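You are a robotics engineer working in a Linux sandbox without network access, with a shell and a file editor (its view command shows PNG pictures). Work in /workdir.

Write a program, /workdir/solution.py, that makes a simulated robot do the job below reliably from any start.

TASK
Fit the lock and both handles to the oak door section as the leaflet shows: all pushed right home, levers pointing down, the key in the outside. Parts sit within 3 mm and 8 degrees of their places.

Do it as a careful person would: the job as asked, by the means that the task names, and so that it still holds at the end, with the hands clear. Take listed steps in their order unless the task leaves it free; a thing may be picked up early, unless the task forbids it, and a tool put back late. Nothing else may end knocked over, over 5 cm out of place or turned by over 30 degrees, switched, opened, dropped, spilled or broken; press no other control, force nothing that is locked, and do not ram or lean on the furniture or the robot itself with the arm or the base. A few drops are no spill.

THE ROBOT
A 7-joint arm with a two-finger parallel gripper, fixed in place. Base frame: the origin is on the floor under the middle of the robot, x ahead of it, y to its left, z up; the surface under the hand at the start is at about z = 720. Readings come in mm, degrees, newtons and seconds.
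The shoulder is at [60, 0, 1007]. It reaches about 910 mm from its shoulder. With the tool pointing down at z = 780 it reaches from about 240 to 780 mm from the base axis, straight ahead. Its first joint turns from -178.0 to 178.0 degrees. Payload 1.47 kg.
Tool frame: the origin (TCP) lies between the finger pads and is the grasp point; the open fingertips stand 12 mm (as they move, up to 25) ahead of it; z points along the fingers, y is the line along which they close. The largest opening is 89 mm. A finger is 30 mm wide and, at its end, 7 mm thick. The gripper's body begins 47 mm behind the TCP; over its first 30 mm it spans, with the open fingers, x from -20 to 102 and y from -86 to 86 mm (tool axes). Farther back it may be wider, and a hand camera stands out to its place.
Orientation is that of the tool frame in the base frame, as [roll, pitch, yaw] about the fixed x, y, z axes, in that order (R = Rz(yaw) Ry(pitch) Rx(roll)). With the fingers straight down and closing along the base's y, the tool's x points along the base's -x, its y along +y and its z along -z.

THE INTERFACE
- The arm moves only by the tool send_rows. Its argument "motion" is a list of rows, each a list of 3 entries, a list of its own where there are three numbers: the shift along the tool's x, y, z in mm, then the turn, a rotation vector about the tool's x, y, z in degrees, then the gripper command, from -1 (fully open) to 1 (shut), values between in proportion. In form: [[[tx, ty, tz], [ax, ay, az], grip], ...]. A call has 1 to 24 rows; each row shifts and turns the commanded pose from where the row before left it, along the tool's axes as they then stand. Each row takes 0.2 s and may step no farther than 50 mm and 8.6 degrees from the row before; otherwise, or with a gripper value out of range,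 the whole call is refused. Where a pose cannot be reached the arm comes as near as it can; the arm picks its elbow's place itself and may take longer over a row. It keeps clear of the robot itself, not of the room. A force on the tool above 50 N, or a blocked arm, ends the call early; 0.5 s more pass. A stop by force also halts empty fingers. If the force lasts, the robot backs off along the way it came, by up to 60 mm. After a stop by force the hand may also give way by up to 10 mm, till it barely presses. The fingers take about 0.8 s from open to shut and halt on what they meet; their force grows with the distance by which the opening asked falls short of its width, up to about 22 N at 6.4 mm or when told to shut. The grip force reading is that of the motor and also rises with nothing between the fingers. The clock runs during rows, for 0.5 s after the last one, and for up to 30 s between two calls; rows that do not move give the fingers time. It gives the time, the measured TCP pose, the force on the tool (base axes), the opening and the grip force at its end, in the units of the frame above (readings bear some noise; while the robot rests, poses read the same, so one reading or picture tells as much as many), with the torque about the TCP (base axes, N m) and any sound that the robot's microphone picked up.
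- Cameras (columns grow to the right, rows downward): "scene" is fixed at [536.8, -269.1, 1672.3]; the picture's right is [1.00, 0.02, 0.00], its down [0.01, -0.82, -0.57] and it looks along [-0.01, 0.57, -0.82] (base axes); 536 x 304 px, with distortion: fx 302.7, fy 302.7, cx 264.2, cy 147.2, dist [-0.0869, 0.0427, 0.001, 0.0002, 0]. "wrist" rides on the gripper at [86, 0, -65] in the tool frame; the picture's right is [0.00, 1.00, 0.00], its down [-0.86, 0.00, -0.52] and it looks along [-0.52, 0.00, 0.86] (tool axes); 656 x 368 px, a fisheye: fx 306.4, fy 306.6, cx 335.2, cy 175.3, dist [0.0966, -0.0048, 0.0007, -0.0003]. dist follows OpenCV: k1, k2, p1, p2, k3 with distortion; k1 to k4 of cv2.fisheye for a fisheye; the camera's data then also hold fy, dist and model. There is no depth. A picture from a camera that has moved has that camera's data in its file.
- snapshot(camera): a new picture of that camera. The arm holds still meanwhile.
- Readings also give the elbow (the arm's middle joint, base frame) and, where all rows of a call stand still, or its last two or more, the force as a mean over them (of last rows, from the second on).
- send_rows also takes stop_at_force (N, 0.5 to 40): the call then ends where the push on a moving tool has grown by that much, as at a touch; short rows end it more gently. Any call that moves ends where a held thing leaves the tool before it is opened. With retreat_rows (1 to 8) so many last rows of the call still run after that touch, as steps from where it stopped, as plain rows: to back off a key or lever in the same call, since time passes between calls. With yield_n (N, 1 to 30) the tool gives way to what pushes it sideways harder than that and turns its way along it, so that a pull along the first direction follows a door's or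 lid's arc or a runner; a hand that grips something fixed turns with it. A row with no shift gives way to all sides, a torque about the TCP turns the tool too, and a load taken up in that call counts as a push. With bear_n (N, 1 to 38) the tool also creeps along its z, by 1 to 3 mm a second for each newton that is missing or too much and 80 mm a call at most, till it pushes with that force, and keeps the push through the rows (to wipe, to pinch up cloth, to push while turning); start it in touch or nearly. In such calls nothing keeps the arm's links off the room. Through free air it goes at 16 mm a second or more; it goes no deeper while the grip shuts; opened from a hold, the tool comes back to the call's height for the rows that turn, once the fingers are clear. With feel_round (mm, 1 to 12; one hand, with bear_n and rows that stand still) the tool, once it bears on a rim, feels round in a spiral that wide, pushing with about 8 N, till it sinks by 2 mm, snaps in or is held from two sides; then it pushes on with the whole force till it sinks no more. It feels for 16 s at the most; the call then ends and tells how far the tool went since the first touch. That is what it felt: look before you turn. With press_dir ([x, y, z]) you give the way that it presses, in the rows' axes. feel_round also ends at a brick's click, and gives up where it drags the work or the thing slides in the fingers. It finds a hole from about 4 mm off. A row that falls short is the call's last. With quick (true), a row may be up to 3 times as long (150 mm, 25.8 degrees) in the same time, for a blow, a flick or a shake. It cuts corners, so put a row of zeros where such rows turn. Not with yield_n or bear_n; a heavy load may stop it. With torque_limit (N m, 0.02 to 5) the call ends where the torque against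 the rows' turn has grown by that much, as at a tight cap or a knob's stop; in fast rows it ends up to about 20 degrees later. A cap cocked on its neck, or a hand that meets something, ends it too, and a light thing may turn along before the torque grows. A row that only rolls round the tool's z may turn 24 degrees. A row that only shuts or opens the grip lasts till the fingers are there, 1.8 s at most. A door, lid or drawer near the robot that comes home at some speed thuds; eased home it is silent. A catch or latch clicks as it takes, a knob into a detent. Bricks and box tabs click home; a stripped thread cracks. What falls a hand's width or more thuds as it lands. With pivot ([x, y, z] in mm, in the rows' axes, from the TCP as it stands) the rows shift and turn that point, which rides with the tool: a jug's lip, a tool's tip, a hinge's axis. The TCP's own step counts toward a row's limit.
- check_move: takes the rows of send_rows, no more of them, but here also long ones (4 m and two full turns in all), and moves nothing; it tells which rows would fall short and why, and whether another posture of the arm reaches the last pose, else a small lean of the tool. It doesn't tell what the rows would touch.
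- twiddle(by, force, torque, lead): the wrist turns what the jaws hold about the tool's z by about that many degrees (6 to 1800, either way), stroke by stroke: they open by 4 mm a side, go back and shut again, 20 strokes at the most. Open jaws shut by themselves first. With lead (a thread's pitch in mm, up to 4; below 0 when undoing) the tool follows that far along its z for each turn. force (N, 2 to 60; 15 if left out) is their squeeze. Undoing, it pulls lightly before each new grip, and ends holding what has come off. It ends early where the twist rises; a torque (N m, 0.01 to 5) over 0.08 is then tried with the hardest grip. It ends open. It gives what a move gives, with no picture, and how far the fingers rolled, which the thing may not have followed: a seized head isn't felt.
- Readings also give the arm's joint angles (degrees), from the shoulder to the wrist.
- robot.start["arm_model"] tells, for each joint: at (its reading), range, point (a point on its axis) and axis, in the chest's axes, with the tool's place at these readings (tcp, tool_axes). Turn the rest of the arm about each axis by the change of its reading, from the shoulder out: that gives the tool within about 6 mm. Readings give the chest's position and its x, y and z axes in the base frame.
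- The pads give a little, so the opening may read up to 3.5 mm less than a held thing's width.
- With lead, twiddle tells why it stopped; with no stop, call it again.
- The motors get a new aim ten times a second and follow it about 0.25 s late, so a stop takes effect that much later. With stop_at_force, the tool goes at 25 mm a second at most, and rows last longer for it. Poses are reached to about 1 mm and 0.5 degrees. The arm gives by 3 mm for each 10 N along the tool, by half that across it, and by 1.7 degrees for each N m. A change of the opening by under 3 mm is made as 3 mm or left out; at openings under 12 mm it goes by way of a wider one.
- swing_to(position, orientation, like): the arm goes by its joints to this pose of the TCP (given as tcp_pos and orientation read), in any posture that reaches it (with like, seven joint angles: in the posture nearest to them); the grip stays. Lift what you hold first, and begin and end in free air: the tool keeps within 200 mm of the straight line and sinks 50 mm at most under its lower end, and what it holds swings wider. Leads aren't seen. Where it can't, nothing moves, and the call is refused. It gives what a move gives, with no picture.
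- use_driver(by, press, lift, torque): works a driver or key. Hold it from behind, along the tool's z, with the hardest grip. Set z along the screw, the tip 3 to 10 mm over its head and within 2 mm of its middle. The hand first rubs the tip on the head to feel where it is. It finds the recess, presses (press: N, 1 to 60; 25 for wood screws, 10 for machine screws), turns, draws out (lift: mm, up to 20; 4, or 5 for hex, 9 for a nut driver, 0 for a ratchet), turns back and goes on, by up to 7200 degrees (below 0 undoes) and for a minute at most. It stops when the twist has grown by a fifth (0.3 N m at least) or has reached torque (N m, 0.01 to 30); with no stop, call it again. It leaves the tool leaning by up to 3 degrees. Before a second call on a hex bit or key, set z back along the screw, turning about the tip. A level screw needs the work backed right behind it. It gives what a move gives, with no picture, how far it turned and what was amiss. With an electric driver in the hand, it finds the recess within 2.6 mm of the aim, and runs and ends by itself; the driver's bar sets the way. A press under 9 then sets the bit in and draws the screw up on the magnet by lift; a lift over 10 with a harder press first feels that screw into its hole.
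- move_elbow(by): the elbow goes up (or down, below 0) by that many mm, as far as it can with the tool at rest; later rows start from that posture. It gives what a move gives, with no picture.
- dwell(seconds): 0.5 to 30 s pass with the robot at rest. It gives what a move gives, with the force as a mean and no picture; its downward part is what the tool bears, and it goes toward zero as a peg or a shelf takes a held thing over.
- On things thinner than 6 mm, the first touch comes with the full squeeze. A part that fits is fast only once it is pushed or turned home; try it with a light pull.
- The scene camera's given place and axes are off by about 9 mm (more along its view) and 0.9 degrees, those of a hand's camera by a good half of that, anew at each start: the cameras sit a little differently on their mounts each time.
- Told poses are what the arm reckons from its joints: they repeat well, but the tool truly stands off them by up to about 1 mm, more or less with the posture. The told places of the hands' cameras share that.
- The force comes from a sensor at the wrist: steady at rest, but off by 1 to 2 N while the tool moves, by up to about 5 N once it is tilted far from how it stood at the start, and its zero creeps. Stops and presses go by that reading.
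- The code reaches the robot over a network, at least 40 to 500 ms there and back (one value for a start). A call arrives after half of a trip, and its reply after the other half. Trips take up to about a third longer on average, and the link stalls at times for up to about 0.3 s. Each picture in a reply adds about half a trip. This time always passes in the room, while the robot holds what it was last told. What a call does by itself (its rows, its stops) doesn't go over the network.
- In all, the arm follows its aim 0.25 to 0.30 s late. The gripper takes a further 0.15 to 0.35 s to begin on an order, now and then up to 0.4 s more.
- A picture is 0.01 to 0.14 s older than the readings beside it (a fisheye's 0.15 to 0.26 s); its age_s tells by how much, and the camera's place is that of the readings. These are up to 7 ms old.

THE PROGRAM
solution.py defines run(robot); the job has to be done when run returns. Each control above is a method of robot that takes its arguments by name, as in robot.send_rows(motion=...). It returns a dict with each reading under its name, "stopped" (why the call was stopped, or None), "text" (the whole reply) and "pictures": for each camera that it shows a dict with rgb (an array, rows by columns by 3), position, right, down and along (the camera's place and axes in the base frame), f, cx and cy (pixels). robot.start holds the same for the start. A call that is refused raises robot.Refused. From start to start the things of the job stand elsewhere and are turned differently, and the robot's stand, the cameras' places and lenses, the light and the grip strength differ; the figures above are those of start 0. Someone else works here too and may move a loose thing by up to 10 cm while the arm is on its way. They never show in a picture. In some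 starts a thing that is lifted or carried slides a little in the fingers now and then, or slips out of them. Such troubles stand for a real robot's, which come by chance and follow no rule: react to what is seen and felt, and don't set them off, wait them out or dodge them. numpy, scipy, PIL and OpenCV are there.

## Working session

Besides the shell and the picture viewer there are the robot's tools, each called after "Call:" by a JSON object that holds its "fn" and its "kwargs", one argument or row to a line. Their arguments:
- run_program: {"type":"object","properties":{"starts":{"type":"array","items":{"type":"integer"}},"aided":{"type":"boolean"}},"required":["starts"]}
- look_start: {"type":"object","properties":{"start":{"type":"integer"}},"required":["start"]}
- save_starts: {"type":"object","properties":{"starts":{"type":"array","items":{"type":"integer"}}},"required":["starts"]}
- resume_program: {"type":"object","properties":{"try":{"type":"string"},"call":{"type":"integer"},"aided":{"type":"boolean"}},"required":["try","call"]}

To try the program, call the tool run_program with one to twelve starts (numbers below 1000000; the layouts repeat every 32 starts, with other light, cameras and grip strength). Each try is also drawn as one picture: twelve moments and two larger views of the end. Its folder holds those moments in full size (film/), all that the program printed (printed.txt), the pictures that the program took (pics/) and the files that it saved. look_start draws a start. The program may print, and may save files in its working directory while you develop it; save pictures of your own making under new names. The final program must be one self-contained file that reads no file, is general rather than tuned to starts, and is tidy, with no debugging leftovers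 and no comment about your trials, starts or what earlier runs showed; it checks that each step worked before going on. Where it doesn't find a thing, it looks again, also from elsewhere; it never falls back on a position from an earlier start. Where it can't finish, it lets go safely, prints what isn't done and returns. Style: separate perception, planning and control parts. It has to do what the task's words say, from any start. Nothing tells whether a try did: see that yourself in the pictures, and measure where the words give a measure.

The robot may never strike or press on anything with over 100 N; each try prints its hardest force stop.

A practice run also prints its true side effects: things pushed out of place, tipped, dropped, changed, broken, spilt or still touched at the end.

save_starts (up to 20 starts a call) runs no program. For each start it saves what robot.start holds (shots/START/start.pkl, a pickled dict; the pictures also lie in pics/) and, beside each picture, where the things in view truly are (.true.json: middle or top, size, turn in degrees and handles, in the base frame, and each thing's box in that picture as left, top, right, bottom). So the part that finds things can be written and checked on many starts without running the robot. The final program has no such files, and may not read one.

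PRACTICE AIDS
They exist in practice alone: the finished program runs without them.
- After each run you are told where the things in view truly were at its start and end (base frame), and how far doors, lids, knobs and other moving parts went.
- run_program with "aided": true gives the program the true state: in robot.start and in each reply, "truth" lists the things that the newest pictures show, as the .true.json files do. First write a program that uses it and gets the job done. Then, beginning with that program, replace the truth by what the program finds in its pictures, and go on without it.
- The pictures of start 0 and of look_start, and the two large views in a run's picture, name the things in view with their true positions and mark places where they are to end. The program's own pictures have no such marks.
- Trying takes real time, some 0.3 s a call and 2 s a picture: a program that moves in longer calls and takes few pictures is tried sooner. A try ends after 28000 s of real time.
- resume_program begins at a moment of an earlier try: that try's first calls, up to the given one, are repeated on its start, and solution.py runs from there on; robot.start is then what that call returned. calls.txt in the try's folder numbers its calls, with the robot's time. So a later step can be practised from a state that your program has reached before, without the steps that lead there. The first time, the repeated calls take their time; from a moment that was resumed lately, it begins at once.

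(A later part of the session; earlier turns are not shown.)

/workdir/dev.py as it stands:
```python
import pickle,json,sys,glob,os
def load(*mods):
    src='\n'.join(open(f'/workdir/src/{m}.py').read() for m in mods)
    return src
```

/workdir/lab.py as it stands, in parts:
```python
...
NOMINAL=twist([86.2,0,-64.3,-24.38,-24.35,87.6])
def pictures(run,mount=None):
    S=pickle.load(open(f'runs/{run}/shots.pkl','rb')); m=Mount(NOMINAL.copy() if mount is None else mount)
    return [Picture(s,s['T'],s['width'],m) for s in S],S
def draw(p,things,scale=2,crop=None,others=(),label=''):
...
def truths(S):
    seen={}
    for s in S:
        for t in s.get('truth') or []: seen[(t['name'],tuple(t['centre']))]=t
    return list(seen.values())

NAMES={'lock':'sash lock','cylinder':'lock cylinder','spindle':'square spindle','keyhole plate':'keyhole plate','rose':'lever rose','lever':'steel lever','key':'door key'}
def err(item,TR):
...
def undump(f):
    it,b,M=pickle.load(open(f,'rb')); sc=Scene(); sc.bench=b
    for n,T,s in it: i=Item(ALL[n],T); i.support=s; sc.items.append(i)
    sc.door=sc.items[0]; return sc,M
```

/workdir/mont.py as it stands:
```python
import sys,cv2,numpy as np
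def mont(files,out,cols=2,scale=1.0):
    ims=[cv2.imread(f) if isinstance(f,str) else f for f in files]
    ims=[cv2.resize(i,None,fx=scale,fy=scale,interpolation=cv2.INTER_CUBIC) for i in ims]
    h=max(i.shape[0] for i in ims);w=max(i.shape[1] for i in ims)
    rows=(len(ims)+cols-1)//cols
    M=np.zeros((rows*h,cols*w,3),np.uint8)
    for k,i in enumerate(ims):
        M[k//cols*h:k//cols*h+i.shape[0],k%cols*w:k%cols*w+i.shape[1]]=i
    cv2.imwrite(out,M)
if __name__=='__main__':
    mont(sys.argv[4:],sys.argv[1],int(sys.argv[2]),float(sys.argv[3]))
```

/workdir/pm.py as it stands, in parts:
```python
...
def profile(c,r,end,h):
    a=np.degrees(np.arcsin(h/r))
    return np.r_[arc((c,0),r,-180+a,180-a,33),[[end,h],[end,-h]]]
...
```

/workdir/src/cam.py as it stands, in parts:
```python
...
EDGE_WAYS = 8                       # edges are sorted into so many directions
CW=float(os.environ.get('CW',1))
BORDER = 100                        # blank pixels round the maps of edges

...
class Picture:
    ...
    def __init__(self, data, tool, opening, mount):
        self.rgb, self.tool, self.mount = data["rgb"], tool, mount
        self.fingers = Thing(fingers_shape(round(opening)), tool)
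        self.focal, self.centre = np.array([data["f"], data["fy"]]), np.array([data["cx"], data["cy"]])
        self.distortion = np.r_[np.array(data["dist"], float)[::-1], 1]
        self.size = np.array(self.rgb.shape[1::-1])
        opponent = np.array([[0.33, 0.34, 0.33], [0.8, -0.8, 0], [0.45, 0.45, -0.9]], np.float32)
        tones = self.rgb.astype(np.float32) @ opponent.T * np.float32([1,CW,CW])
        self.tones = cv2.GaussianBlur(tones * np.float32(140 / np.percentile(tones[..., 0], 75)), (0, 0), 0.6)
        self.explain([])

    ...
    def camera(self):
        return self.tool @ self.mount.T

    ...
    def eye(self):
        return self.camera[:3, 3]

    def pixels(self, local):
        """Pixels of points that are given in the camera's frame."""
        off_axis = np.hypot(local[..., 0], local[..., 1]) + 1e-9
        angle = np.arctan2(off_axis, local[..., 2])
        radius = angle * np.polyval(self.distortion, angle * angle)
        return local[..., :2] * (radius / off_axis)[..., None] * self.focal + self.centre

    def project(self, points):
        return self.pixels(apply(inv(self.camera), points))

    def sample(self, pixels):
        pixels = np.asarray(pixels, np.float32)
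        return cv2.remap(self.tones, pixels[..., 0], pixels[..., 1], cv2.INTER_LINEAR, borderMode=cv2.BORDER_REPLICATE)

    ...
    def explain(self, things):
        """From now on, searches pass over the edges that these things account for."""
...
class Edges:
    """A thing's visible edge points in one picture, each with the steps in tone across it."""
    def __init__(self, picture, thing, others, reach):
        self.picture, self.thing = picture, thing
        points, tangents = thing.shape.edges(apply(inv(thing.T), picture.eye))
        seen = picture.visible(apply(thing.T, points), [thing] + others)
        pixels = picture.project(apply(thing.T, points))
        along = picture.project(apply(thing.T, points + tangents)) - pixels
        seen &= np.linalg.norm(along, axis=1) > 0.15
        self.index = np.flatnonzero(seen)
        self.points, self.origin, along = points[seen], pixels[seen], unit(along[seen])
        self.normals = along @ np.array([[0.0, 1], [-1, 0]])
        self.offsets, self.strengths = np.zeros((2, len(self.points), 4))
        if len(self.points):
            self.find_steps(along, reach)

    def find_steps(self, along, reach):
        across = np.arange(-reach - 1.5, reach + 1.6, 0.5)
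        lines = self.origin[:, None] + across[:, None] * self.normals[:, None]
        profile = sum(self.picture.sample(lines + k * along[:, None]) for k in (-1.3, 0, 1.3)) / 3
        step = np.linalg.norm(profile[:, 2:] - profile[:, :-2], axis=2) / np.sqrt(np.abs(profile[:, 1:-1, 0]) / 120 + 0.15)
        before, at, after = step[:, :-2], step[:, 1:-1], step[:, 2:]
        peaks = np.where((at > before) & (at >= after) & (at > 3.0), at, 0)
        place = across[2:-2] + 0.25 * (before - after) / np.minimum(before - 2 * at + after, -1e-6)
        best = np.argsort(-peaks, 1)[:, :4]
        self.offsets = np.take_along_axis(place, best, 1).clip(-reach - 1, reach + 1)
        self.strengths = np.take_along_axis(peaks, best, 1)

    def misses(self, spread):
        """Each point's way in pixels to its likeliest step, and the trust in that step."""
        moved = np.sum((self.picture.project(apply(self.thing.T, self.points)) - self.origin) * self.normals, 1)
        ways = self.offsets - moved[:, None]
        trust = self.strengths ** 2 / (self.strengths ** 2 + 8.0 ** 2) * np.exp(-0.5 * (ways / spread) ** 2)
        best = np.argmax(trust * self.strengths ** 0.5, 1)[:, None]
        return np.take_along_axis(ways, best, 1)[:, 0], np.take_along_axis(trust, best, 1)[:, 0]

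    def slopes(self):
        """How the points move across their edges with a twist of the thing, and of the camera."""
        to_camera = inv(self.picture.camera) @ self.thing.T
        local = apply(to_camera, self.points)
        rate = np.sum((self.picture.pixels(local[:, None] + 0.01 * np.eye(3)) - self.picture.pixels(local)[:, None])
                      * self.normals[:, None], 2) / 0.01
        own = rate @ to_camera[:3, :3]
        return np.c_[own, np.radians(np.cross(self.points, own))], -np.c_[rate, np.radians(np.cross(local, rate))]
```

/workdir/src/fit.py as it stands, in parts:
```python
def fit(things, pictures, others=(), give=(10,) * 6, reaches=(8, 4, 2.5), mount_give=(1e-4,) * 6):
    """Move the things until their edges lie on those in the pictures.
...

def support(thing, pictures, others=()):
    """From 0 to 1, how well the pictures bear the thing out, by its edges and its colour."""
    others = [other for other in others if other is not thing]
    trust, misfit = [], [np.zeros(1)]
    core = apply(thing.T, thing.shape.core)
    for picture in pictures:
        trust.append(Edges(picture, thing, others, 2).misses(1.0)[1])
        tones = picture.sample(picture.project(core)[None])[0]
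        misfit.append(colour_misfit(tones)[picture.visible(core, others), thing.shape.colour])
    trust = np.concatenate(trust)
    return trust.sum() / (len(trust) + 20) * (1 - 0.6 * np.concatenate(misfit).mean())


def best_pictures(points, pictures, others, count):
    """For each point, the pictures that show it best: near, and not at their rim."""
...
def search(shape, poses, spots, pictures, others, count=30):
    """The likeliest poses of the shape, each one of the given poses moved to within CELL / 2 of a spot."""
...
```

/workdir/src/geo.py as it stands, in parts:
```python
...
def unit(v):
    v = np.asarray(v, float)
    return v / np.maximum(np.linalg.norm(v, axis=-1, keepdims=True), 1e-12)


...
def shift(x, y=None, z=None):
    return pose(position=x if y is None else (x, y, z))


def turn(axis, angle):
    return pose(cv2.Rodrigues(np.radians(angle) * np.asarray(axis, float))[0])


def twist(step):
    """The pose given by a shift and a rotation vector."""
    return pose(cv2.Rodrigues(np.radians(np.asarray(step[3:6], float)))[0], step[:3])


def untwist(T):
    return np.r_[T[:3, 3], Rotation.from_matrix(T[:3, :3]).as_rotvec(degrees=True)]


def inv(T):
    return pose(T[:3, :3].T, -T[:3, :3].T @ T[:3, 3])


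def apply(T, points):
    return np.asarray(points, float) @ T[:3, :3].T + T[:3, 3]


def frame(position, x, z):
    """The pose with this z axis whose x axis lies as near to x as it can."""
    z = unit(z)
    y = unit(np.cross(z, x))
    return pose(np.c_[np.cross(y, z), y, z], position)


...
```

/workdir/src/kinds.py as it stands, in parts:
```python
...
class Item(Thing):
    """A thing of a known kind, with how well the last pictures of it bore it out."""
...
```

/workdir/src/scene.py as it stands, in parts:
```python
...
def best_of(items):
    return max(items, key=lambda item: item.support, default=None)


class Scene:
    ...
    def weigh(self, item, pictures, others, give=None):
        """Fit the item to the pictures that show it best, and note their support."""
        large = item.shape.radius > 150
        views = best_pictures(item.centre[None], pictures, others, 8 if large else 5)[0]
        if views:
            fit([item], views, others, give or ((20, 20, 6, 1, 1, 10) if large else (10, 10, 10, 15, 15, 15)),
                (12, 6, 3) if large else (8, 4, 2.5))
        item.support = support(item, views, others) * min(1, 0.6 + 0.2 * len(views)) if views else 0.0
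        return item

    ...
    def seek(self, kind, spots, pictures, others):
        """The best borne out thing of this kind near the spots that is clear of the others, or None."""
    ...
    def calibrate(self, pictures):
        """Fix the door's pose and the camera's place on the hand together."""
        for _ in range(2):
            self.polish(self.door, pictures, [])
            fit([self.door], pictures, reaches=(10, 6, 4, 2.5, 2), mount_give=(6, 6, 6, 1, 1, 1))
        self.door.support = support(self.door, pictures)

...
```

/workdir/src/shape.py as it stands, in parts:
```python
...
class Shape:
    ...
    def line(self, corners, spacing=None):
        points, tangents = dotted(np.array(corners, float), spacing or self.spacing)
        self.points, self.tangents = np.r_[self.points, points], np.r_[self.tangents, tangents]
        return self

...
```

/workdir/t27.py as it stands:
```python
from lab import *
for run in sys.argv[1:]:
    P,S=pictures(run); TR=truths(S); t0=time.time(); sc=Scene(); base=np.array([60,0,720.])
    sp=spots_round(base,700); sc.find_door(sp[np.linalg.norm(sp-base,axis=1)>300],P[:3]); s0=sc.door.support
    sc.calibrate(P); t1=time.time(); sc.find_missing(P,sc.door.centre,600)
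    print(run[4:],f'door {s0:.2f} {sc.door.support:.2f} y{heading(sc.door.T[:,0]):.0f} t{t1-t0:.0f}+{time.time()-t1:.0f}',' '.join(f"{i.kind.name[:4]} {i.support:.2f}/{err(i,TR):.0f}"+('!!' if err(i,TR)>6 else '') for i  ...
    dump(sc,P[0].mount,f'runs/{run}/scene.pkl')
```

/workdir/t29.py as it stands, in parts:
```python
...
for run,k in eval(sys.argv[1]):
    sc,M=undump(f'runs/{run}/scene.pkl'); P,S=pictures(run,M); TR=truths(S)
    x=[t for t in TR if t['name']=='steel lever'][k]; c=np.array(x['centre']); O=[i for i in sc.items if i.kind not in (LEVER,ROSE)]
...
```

View /workdir/v/a.png

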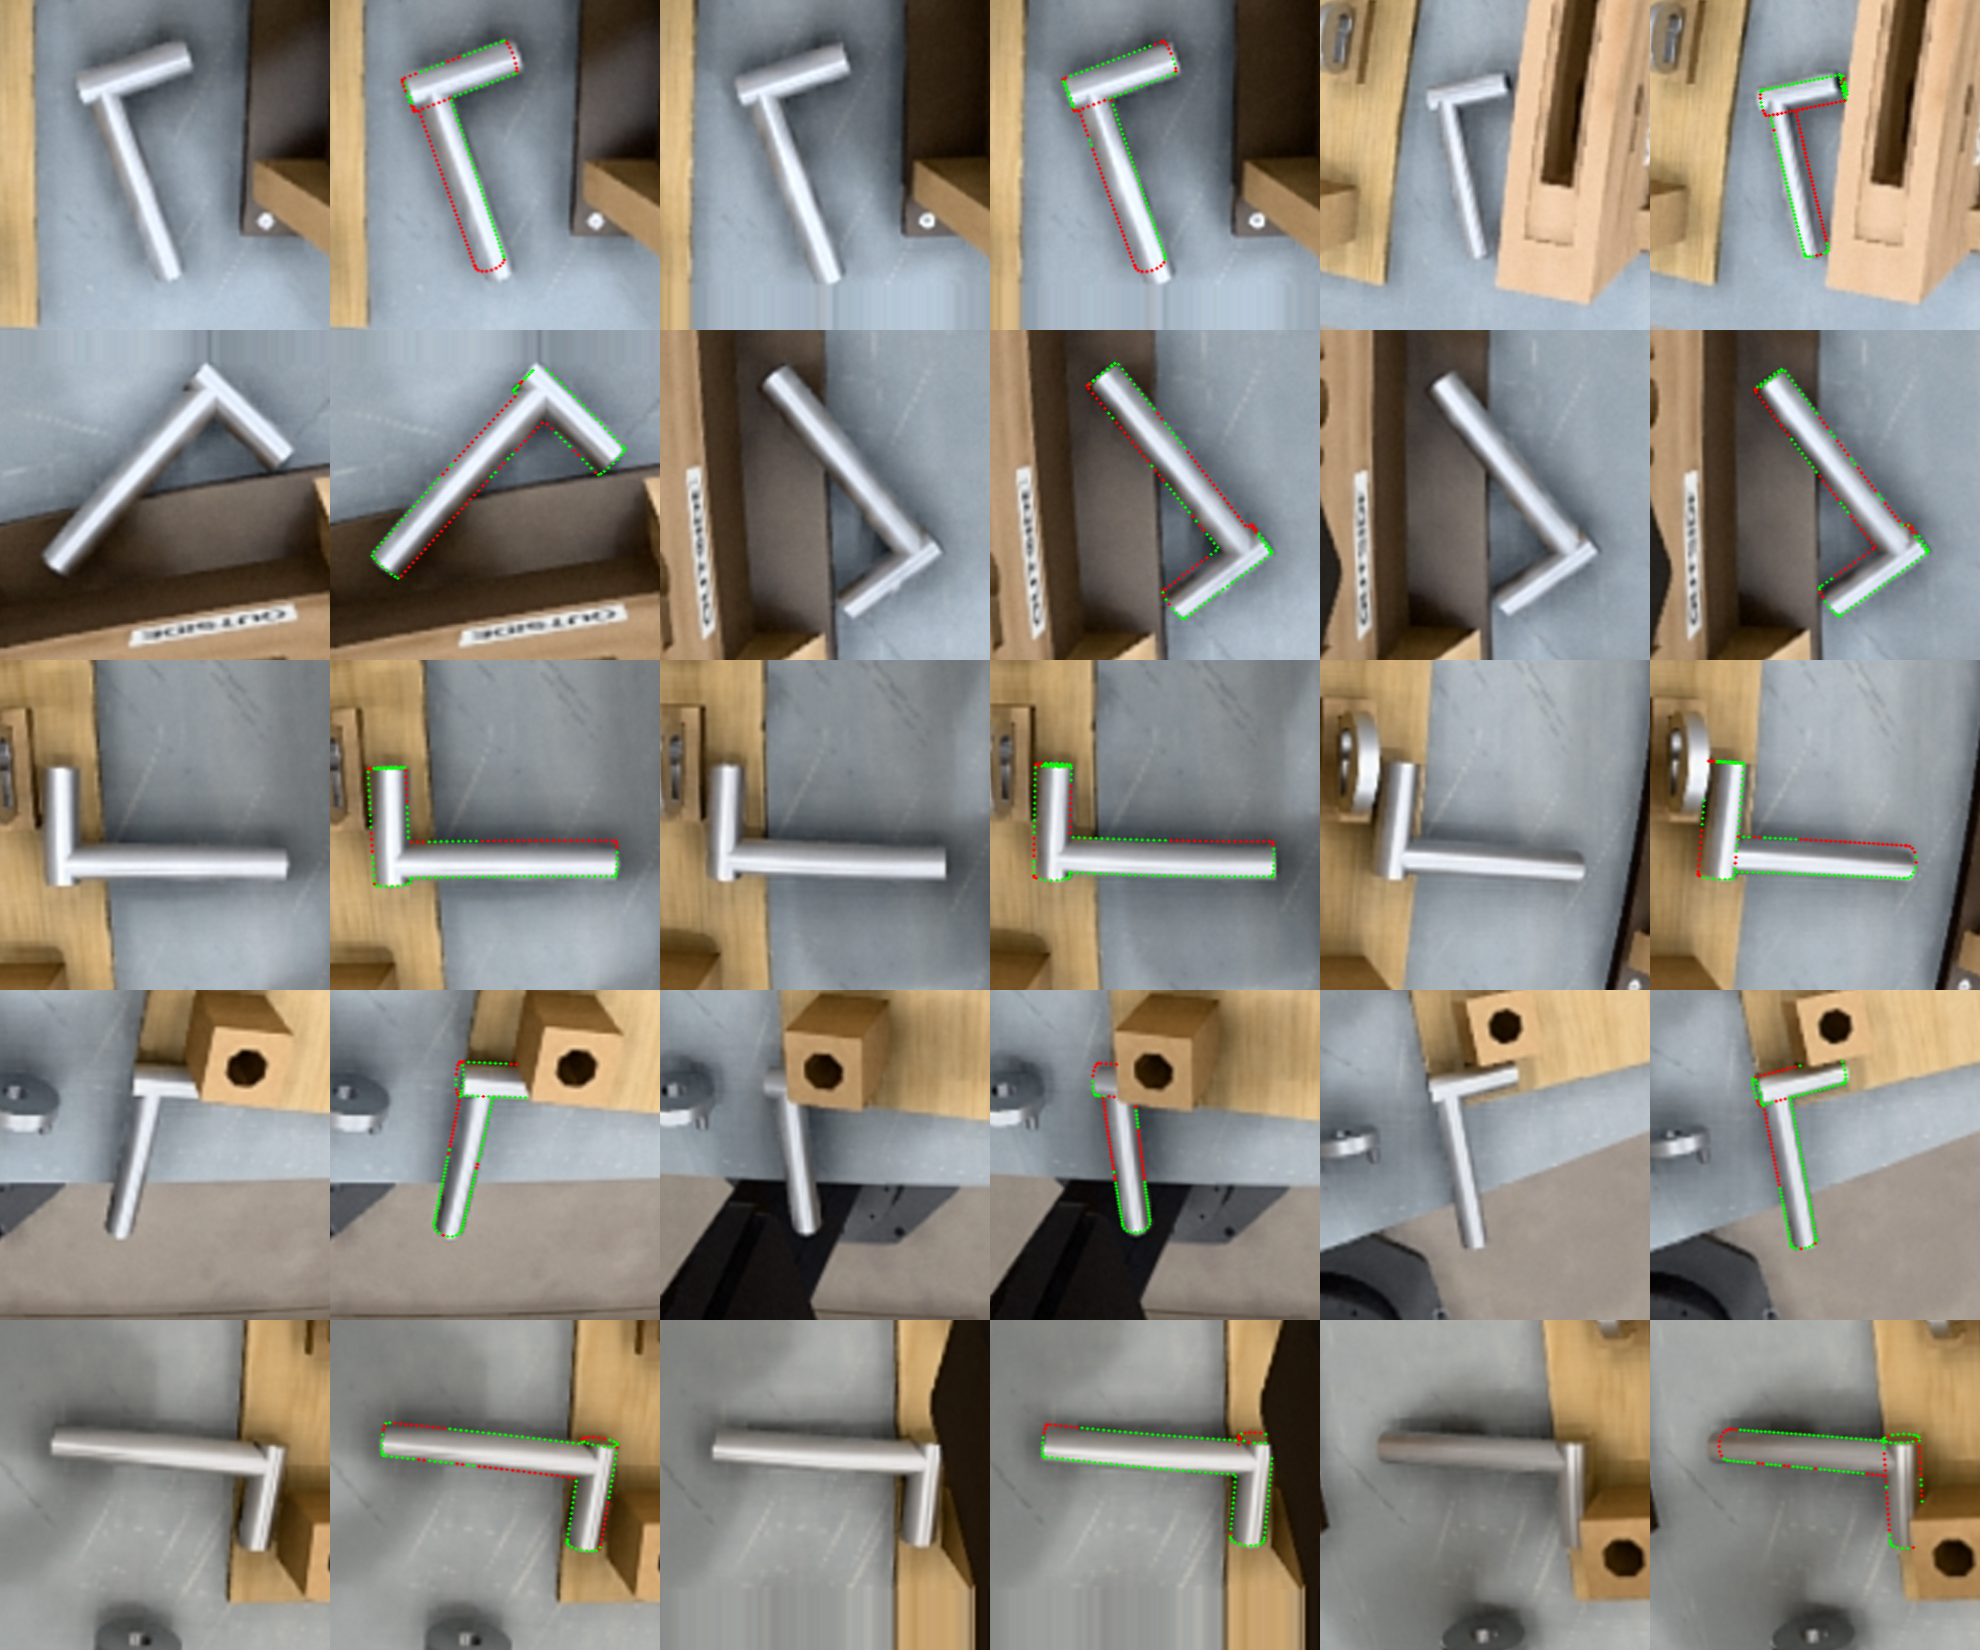

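```bash
cd /workdir && export OMP_NUM_THREADS=1 && python3 - <<'E'
from lab import *
c=pickle.load(open('cal1.pkl','rb')); print(type(c), c.keys() if isinstance(c,dict) else [np.shape(x) for x in c])
for r in ('005_start0','012_start0','013_start0','014_start0'):
    S=pickle.load(open(f'runs/{r}/shots.pkl','rb')); print(r,[(i,s['tag']) for i,s in enumerate(S)])
E
python3 -c "import matplotlib; print(matplotlib.__version__)"
```

```text
Traceback (most recent call last):
AttributeError: 'list' object has no attribute 'shape'

During handling of the above exception, another exception occurred:

Traceback (most recent call last):
  File "<stdin>", line 2, in <module>
ValueError: setting an array element with a sequence. The requested array has an inhomogeneous shape after 2 dimensions. The detected shape was (12, 2) + inhomogeneous part.
Traceback (most recent call last):
  File "<string>", line 1, in <module>
    import matplotlib; print(matplotlib.__version__)
    ^^^^^^^^^^^^^^^^^
ModuleNotFoundError: No module named 'matplotlib'
```

```bash
cd /workdir && export OMP_NUM_THREADS=1 && python3 - <<'E'
from lab import *
c=pickle.load(open('cal1.pkl','rb')); print(np.shape(c[0]) if not isinstance(c[0],list) else 'list',[ (x[0],x[1][:3,3]) for x in (c[1] if isinstance(c[1],list) else c[0])])
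for r in ('005_start0','012_start0','013_start0','014_start0'):
    S=pickle.load(open(f'runs/{r}/shots.pkl','rb')); print(r,[(i,s['tag']) for i,s in enumerate(S)])
E
```

```text
() [('bl', array([323.59, 567.78, 727.89])), ('bc', array([693.26,  80.24, 728.16])), ('lock', array([322.83, 626.24, 802.18])), ('cyl', array([755.15,  89.54, 751.49])), ('key', array([689.91,  36.32, 747.16])), ('p1', array([673.18, 124.84, 753.48])), ('p2', array([364.  , 540.49, 753.61])), ('sp', array([793.51, 146.96, 747.25])), ('v1', array([425.77, 114.72, 726.06])), ('v2', array([285.96, 375.62, 728.89])), ('r1', array([511.04, 237.58, 743.71])), ('r2', array([386.88, 366.55, 744.97]))]
005_start0 [(0, 'top'), (1, 'top'), (2, 'out'), (3, 'out'), (4, 'outS'), (5, 'outC'), (6, 'out'), (7, 'key'), (8, 'key'), (9, 'cyl'), (10, 'cyl'), (11, 'cyl'), (12, 'plate'), (13, 'board'), (14, 'lever'), (15, 'lever'), (16, 'rose'), (17, 'end'), (18, 'top'), (19, 'in'), (20, 'in'), (21, 'rose'), (22, 'lever'), (23, 'lever'), (24, 'lock'), (25, 'lock'), (26, 'board'), (27, 'board')]
012_start0 [(0, 'rgrasp'), (1, 'rheld'), (2, 'rbefore'), (3, 'rmid'), (4, 'rin'), (5, 'rrel'), (6, 'vgrasp'), (7, 'vheld'), (8, 'vover'), (9, 'vin')]Traceback (most recent call last):
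  File "<stdin>", line 4, in <module>
FileNotFoundError: [Errno 2] No such file or directory: 'runs/013_start0/shots.pkl'
```

```bash
cd /workdir && export OMP_NUM_THREADS=1 && cat > t30.py <<'E'
from lab import *
c=pickle.load(open('cal1.pkl','rb')); N=dict(c[1]); 
P,S=pictures('005_start0'); d=Item(DOOR,shift(477.3,328.6,910.1)@turn(Z,45)); fit([d],P,reaches=(10,6,4,2.5,2),mount_give=(6,6,6,1,1,1)); print(untwist(inv(NOMINAL)@P[0].mount.T))
rows=[]
def prof(p,T):
    e=apply(inv(T),p.eye); v=unit(np.cross(Z,e-(0,-46.6,e[2]))); s=np.linspace(-20,20,161); zz=np.linspace(-100,-30,40)
    pts=np.array([0,-46.6,0])+s[None,:,None]*v+zz[:,None,None]*Z
    t=p.sample(p.project(apply(T,pts))); m=t.mean(0)
    im=np.full((330,330,3),255,np.uint8)
    strip=cv2.remap(np.ascontiguousarray(p.rgb[:,:,::-1]),*np.float32(p.project(apply(T,pts))).transpose(2,0,1),cv2.INTER_CUBIC); im[:80]=cv2.resize(strip,(330,80))
    for x in (-9.1,9.1): cv2.line(im,(int(165+x*8.25),70),(int(165+x*8.25),330),(0,200,0),1)
    for y,col in ((330-m[:,0],(0,0,0)),(250-m[:,2]/(m[:,0]+15)*500,(255,0,0)),(250-m[:,1]/(m[:,0]+15)*500,(0,0,255))):
        cv2.polylines(im,[np.c_[165+s*8.25,y].astype(np.int32)],False,col,1)
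    cv2.putText(im,f'd{np.linalg.norm(e-(0,-46,-60)):.0f}',(4,100),0,0.5,(0,0,0),1); return im
for n,idx in (('v1',(14,15)),('v2',(22,23))):
    t=Item(LEVER,N[n]); V=[P[i] for i in idx]; fit([t],V,reaches=(3,2.5)); print(t.centre,t.T[2,:3],support(t,V))
    for p in V: rows+=[cv2.getRectSubPix(draw(p,[t],1.3),(330,330),tuple(map(float,p.project(t.centre)*1.3))),prof(p,t.T)]
for run,k in (('020_start2',0),('020_start5',0),('020_start25',0),('020_start11',1)):
    sc,M=undump(f'runs/{run}/scene.pkl'); P,S=pictures(run,M); x=[t for t in truths(S) if t['name']=='steel lever'][k]; c=np.array(x['centre'])
    O=[i for i in sc.items if i.kind not in (LEVER,ROSE)]; sc.has_room=lambda *a: True
    t=sc.seek(LEVER,np.array([[c[0],c[1],720]]),P,O); 
    if x['tilt']==90: t.T=frame((0,0,0),np.sign(t.T[2,0])*Z,t.T[:3,2]*[1,1,0]); 
    t.T=shift(c-t.centre)@t.T
    for p in best_pictures(c[None],P,O,2)[0]: rows+=[cv2.getRectSubPix(draw(p,[t],2.4),(330,330),tuple(map(float,p.project(t.centre)*2.4))),prof(p,t.T)]
mont(rows,'v/a.png',6)
E
python3 t30.py
```

```text
[ 0.72  3.18 -6.16 -0.55  0.04  0.5 ]
[459.   165.65 726.93] [ 1.   -0.   -0.02] 0.43351656245032016
[226.52 366.79 730.2 ] [ 0.98 -0.17  0.08] 0.46808230141929585
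```

View /workdir/v/a.png

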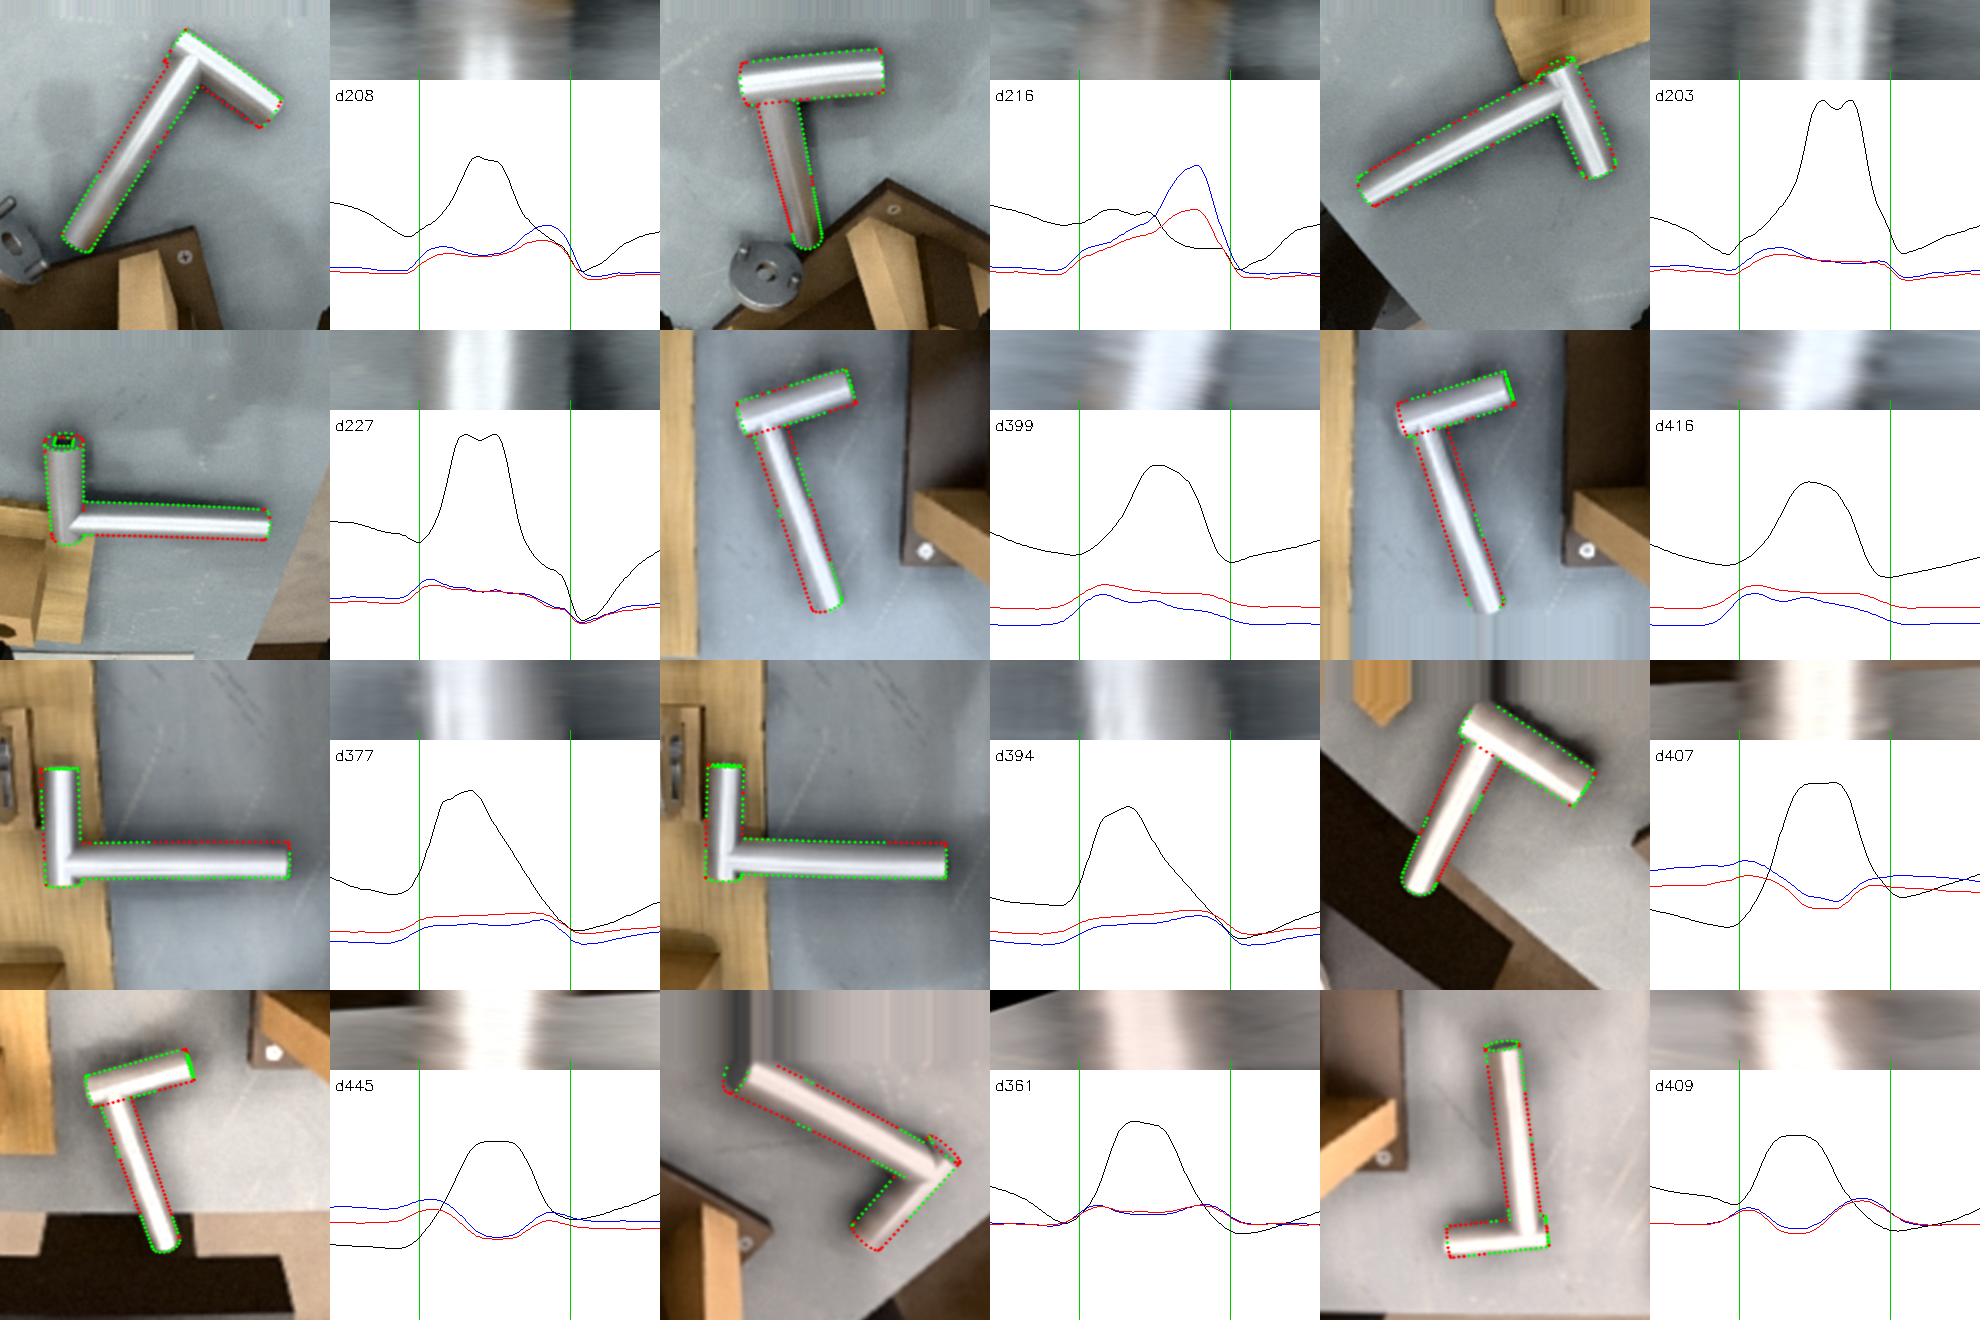

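```bash
cd /workdir && export OMP_NUM_THREADS=1 && python3 - <<'E'
s=open('src/cam.py').read()
s=s.replace(" * np.float32([1,CW,CW])","").replace("CW=float(os.environ.get('CW',1))\n","").replace(" / CW / "," / ")
s=s.replace('''        self.index = np.flatnonzero(seen)
''','''        self.rounded = np.flatnonzero(seen) >= len(thing.shape.points)
''')
old=s[s.index("        profile = sum(self.picture.sample"):s.index("        before, at, after")]
new='''        profile = sum(self.picture.sample(lines + k * along[:, None]) for k in (-1.3, 0, 1.3)) / 3
        light = np.abs(profile[..., :1]) / 120 + 0.15
        change = profile[:, 2:] - profile[:, :-2]
        if self.rounded.any():              # polished rods have highlights within, so their sides are told by hue
            wide = sum(self.picture.sample(lines[self.rounded] + k * along[self.rounded, None]) for k in np.arange(-4.5, 5, 1.5)) / 7
            hue = wide / (wide[..., :1] + 15)
            change[self.rounded, :, 1:] = HK * light[self.rounded, 1:-1] * (hue[:, 2:, 1:] - hue[:, :-2, 1:])
            change[self.rounded, :, 0] *= HL
        step = np.linalg.norm(change / np.sqrt(light[:, 1:-1]), axis=2)
'''
s=s.replace(old,new).replace("BORDER = 100 ","HK=float(os.environ.get('HK',400)); HL=float(os.environ.get('HL',0.25))\nBORDER = 100 ")
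open('src/cam.py','w').write(s)
s=open('src/scene.py').read().replace(" / CW / "," / "); open('src/scene.py','w').write(s)
E
cat > t31.py <<'E'
from lab import *
import lab
out=[]
for run in "019_start3 020_start0 020_start1 020_start11 020_start5 020_start2 020_start21 020_start23 020_start25".split():
    sc,M=undump(f'runs/{run}/scene.pkl'); P,S=pictures(run,M); TR=truths(S); O=[i for i in sc.items if i.kind not in (LEVER,ROSE)]
    for p in P: p.explain(O)
    for x in [t for t in TR if t['name']=='steel lever' and t['centre'][2]<760]:
        c=np.array(x['centre']); C=search(LEVER.shape,LEVER.rests,np.array([[c[0]+7,c[1]-9,720],[c[0]+7,c[1]-9,728]]),P,O)[:3]
        o=[]
        for lab.HK,lab.HL in ((120,1),(400,0.25),(400,0.1),(700,0.25)):
            t=best_of([sc.weigh(Item(LEVER,T),P,O,(4,10,10,10,8,8)) for T in C]); tilt=np.degrees(np.arccos(t.T[2,2]))
            o.append([t.support,np.linalg.norm((t.centre-c)[:2]),(t.centre-c)[2],tilt-x['tilt']])
        out.append(o); print(run[4:],' | '.join('%.2f %.1f %.1f %.1f'%tuple(v) for v in o))
print(np.abs(out).mean(0))
E
python3 t31.py
```

```text
start3 0.52 2.2 0.2 1.3 | 0.43 0.5 -0.2 0.1 | 0.41 0.6 0.5 0.4 | 0.56 0.6 0.5 0.4
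start3 0.55 1.3 -2.1 -2.6 | 0.46 1.1 -1.0 -1.6 | 0.44 0.8 -0.3 -1.2 | 0.55 0.8 -0.4 -1.0
start0 0.45 0.6 -2.7 -1.0 | 0.36 1.2 0.9 1.9 | 0.35 0.4 0.1 0.2 | 0.47 0.7 0.1 0.5
start0 0.35 3.3 -7.8 -6.4 | 0.43 0.6 0.6 0.2 | 0.42 0.7 1.0 -0.1 | 0.56 0.7 0.9 -0.2
start1 0.55 0.4 -2.1 0.1 | 0.49 0.9 -1.1 -0.1 | 0.46 1.1 -0.7 0.0 | 0.57 1.1 -0.9 -0.2
start11 0.55 1.9 -0.7 0.6 | 0.43 2.4 0.9 1.0 | 0.37 1.8 1.0 0.8 | 0.51 1.9 1.2 0.4
start11 0.40 2.1 0.8 2.0 | 0.41 0.5 1.1 -0.5 | 0.40 0.5 1.2 -0.7 | 0.54 0.4 1.3 -0.7
start5 0.57 0.7 -2.8 1.3 | 0.58 0.6 -2.1 -1.2 | 0.58 1.0 -1.3 -0.3 | 0.64 1.0 -1.5 -0.5
start5 0.47 1.9 -1.2 0.4 | 0.46 1.1 -0.6 0.8 | 0.44 1.0 -0.3 0.8 | 0.55 1.0 -0.3 1.0
start2 0.43 2.4 3.4 1.3 | 0.39 1.5 0.4 -1.7 | 0.38 0.9 1.1 -0.9 | 0.51 1.0 1.0 -1.1
start2 0.47 1.3 -2.0 1.6 | 0.52 0.2 0.5 1.1 | 0.52 0.4 1.1 0.6 | 0.61 0.2 0.8 0.9
start21 0.56 2.5 -4.3 2.5 | 0.47 1.1 -1.7 2.1 | 0.41 1.0 -1.9 1.9 | 0.52 1.0 -1.6 2.2
start21 0.49 1.7 -4.5 -5.0 | 0.42 1.1 -1.0 -1.4 | 0.38 1.0 -0.8 -1.2 | 0.50 1.1 -0.8 -1.1
start23 0.55 3.1 1.7 1.5 | 0.37 3.3 1.7 1.8 | 0.32 3.3 1.8 1.8 | 0.44 3.1 1.6 1.3
start23 0.46 1.2 -2.1 0.1 | 0.45 1.0 -1.4 1.0 | 0.42 0.8 -1.5 0.8 | 0.52 0.9 -1.4 0.9
start25 0.50 0.8 -1.7 0.2 | 0.42 1.1 -1.3 0.8 | 0.40 1.2 -1.4 0.9 | 0.52 1.1 -1.6 0.8
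start25 0.56 1.4 -4.4 2.5 | 0.47 1.2 -4.6 2.8 | 0.45 1.1 -4.6 2.8 | 0.55 0.4 0.3 -1.2
[[0.5  1.69 2.62 1.78]
 [0.45 1.14 1.23 1.17]
 [0.42 1.05 1.22 0.91]
 [0.54 0.99 0.95 0.84]]
```

```bash
cd /workdir && export OMP_NUM_THREADS=1 && python3 - <<'E'
s=open('src/cam.py').read()
s=s.replace("HK=float(os.environ.get('HK',400)); HL=float(os.environ.get('HL',0.25))\n","").replace("= HK * light","= 600 * light").replace("*= HL","*= 0.2")
old=s[s.index("    def slopes(self):"):]
new='''    def slopes(self, about):
        """How the points move across their edges with a twist of the thing in the frame about, and of the camera."""
        points = apply(inv(about) @ self.thing.T, self.points)
        to_camera = inv(self.picture.camera) @ about
        local = apply(to_camera, points)
        rate = np.sum((self.picture.pixels(local[:, None] + 0.01 * np.eye(3)) - self.picture.pixels(local)[:, None])
                      * self.normals[:, None], 2) / 0.01
        own = rate @ to_camera[:3, :3]
        return np.c_[own, np.radians(np.cross(points, own)), -rate, -np.radians(np.cross(local, rate))]
'''
open('src/cam.py','w').write(s.replace(old,new))
s=open('src/fit.py').read()
old=s[:s.index("def support(")]
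new='''def fit(thing, pictures, others, give, reaches, about=None, mount_give=(1e-4,) * 6):
    """Move the thing until its edges lie on those in the pictures.

    give tells how far it may be from where it is now: six spreads along and about the axes of the
    frame about, or else the base's axes. With mount_give, the camera's place on the hand is corrected too.
    """
    about = shift(thing.centre) if about is None else about
    mount, local = pictures[0].mount, inv(about) @ thing.T
    stiffness, drift = 1 / np.r_[give, mount_give] ** 2.0, np.zeros(12)
    for reach in reaches:
        found = [edges for edges in (Edges(picture, thing, others, reach) for picture in pictures) if len(edges.points)]
        for spread in np.geomspace(0.7 * reach, max(0.25 * reach, 0.6), 4):
            H, g = np.diag(stiffness), -stiffness * drift
            for edges in found:
                ways, trust = edges.misses(spread)
                J = edges.slopes(about)
                weighted = J.T * trust / max(0.7, 0.5 * spread) ** 2
                H, g = H + weighted @ J, g + weighted @ ways
            step = np.linalg.solve(H, g)
            about, mount.T, drift = about @ twist(step[:6]), mount.T @ twist(step[6:]), drift + step
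            thing.T = about @ local


'''
open('src/fit.py','w').write(s.replace(old,new))
s=open('src/cam.py').read().replace("[thing] + others)","[thing, *others])"); open('src/cam.py','w').write(s)
s=open('src/scene.py').read()
s=s.replace('''fit([item], views, others, give or ((20, 20, 6, 1, 1, 10) if large else (10, 10, 10, 15, 15, 15)),
                (12, 6, 3) if large else (8, 4, 2.5))''','''fit(item, views, others, give or ((20, 20, 6, 1, 1, 10) if large else (10, 10, 4, 8, 8, 12)),
                (12, 6, 3) if large else (8, 4, 2.5))''')
s=s.replace("fit([self.door], pictures, reaches=(10, 6, 4, 2.5, 2), mount_give=(6, 6, 6, 1, 1, 1))","fit(self.door, pictures, [], (10, 10, 10, 1, 1, 5), (10, 6, 4, 2.5, 2), mount_give=(6, 6, 6, 1, 1, 1))")
open('src/scene.py','w').write(s)
E
python3 -m cProfile -s tottime t27.py 020_start2 | head -32 | cut -c1-170
```

```text
start2 door 0.54 0.70 y45 t10+99 spin 0.71/1 lock 0.70/2 leve 0.47/1 leve 0.45/35!! rose 0.64/1 rose 0.51/1 N 15
         48236611 function calls (48221359 primitive calls) in 109.917 seconds

   Ordered by: internal time

   ncalls  tottime  percall  cumtime  percall filename:lineno(function)
  1420085   12.153    0.000   12.153    0.000 {method 'reduce' of 'numpy.ufunc' objects}
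   209723    8.811    0.000   12.582    0.000 <string>:443(pixels)
   189001    7.134    0.000   19.663    0.000 <string>:222(hides)
     7605    6.447    0.001   33.261    0.004 <string>:602(match)
   617313    6.161    0.000    6.161    0.000 {method 'take' of 'numpy.ndarray' objects}
   739279    5.189    0.000    5.396    0.000 <string>:47(apply)
    12143    3.823    0.000   13.561    0.001 <string>:519(find_steps)
    89668    3.503    0.000    3.503    0.000 {remap}
   209723    2.807    0.000    3.736    0.000 _polynomial_impl.py:711(polyval)
   107644    2.793    0.000    5.657    0.000 <string>:140(hides)
   495513    2.280    0.000    4.630    0.000 <string>:43(inv)
   106351    1.987    0.000    2.589    0.000 _index_tricks_impl.py:344(__getitem__)
    25368    1.898    0.000   28.343    0.001 <string>:457(visible)
    36520    1.719    0.000   12.101    0.000 <string>:546(slopes)
   372938    1.668    0.000    4.578    0.000 _linalg.py:2623(norm)
    48572    1.634    0.000    4.651    0.000 <string>:522(<genexpr>)
    11822    1.532    0.000    1.623    0.000 shape_base.py:380(stack)
  1025240    1.469    0.000    4.923    0.000 numeric.py:680(flatnonzero)
   640196    1.394    0.000    1.909    0.000 _twodim_base_impl.py:176(eye)
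    39535    1.263    0.000    5.656    0.000 <string>:538(misses)
    73040    1.233    0.000    4.045    0.000 numeric.py:1556(cross)
   238117    1.146    0.000    3.468    0.000 <string>:15(unit)
   580392    0.981    0.000    2.736    0.000 <string>:20(pose)
   438825    0.973    0.000    1.528    0.000 numeric.py:1420(normalize_axis_tuple)
    57384    0.938    0.000    1.740    0.000 <string>:526(<genexpr>)
    50146    0.899    0.000    0.976    0.000 _methods.py:98(_clip)
```

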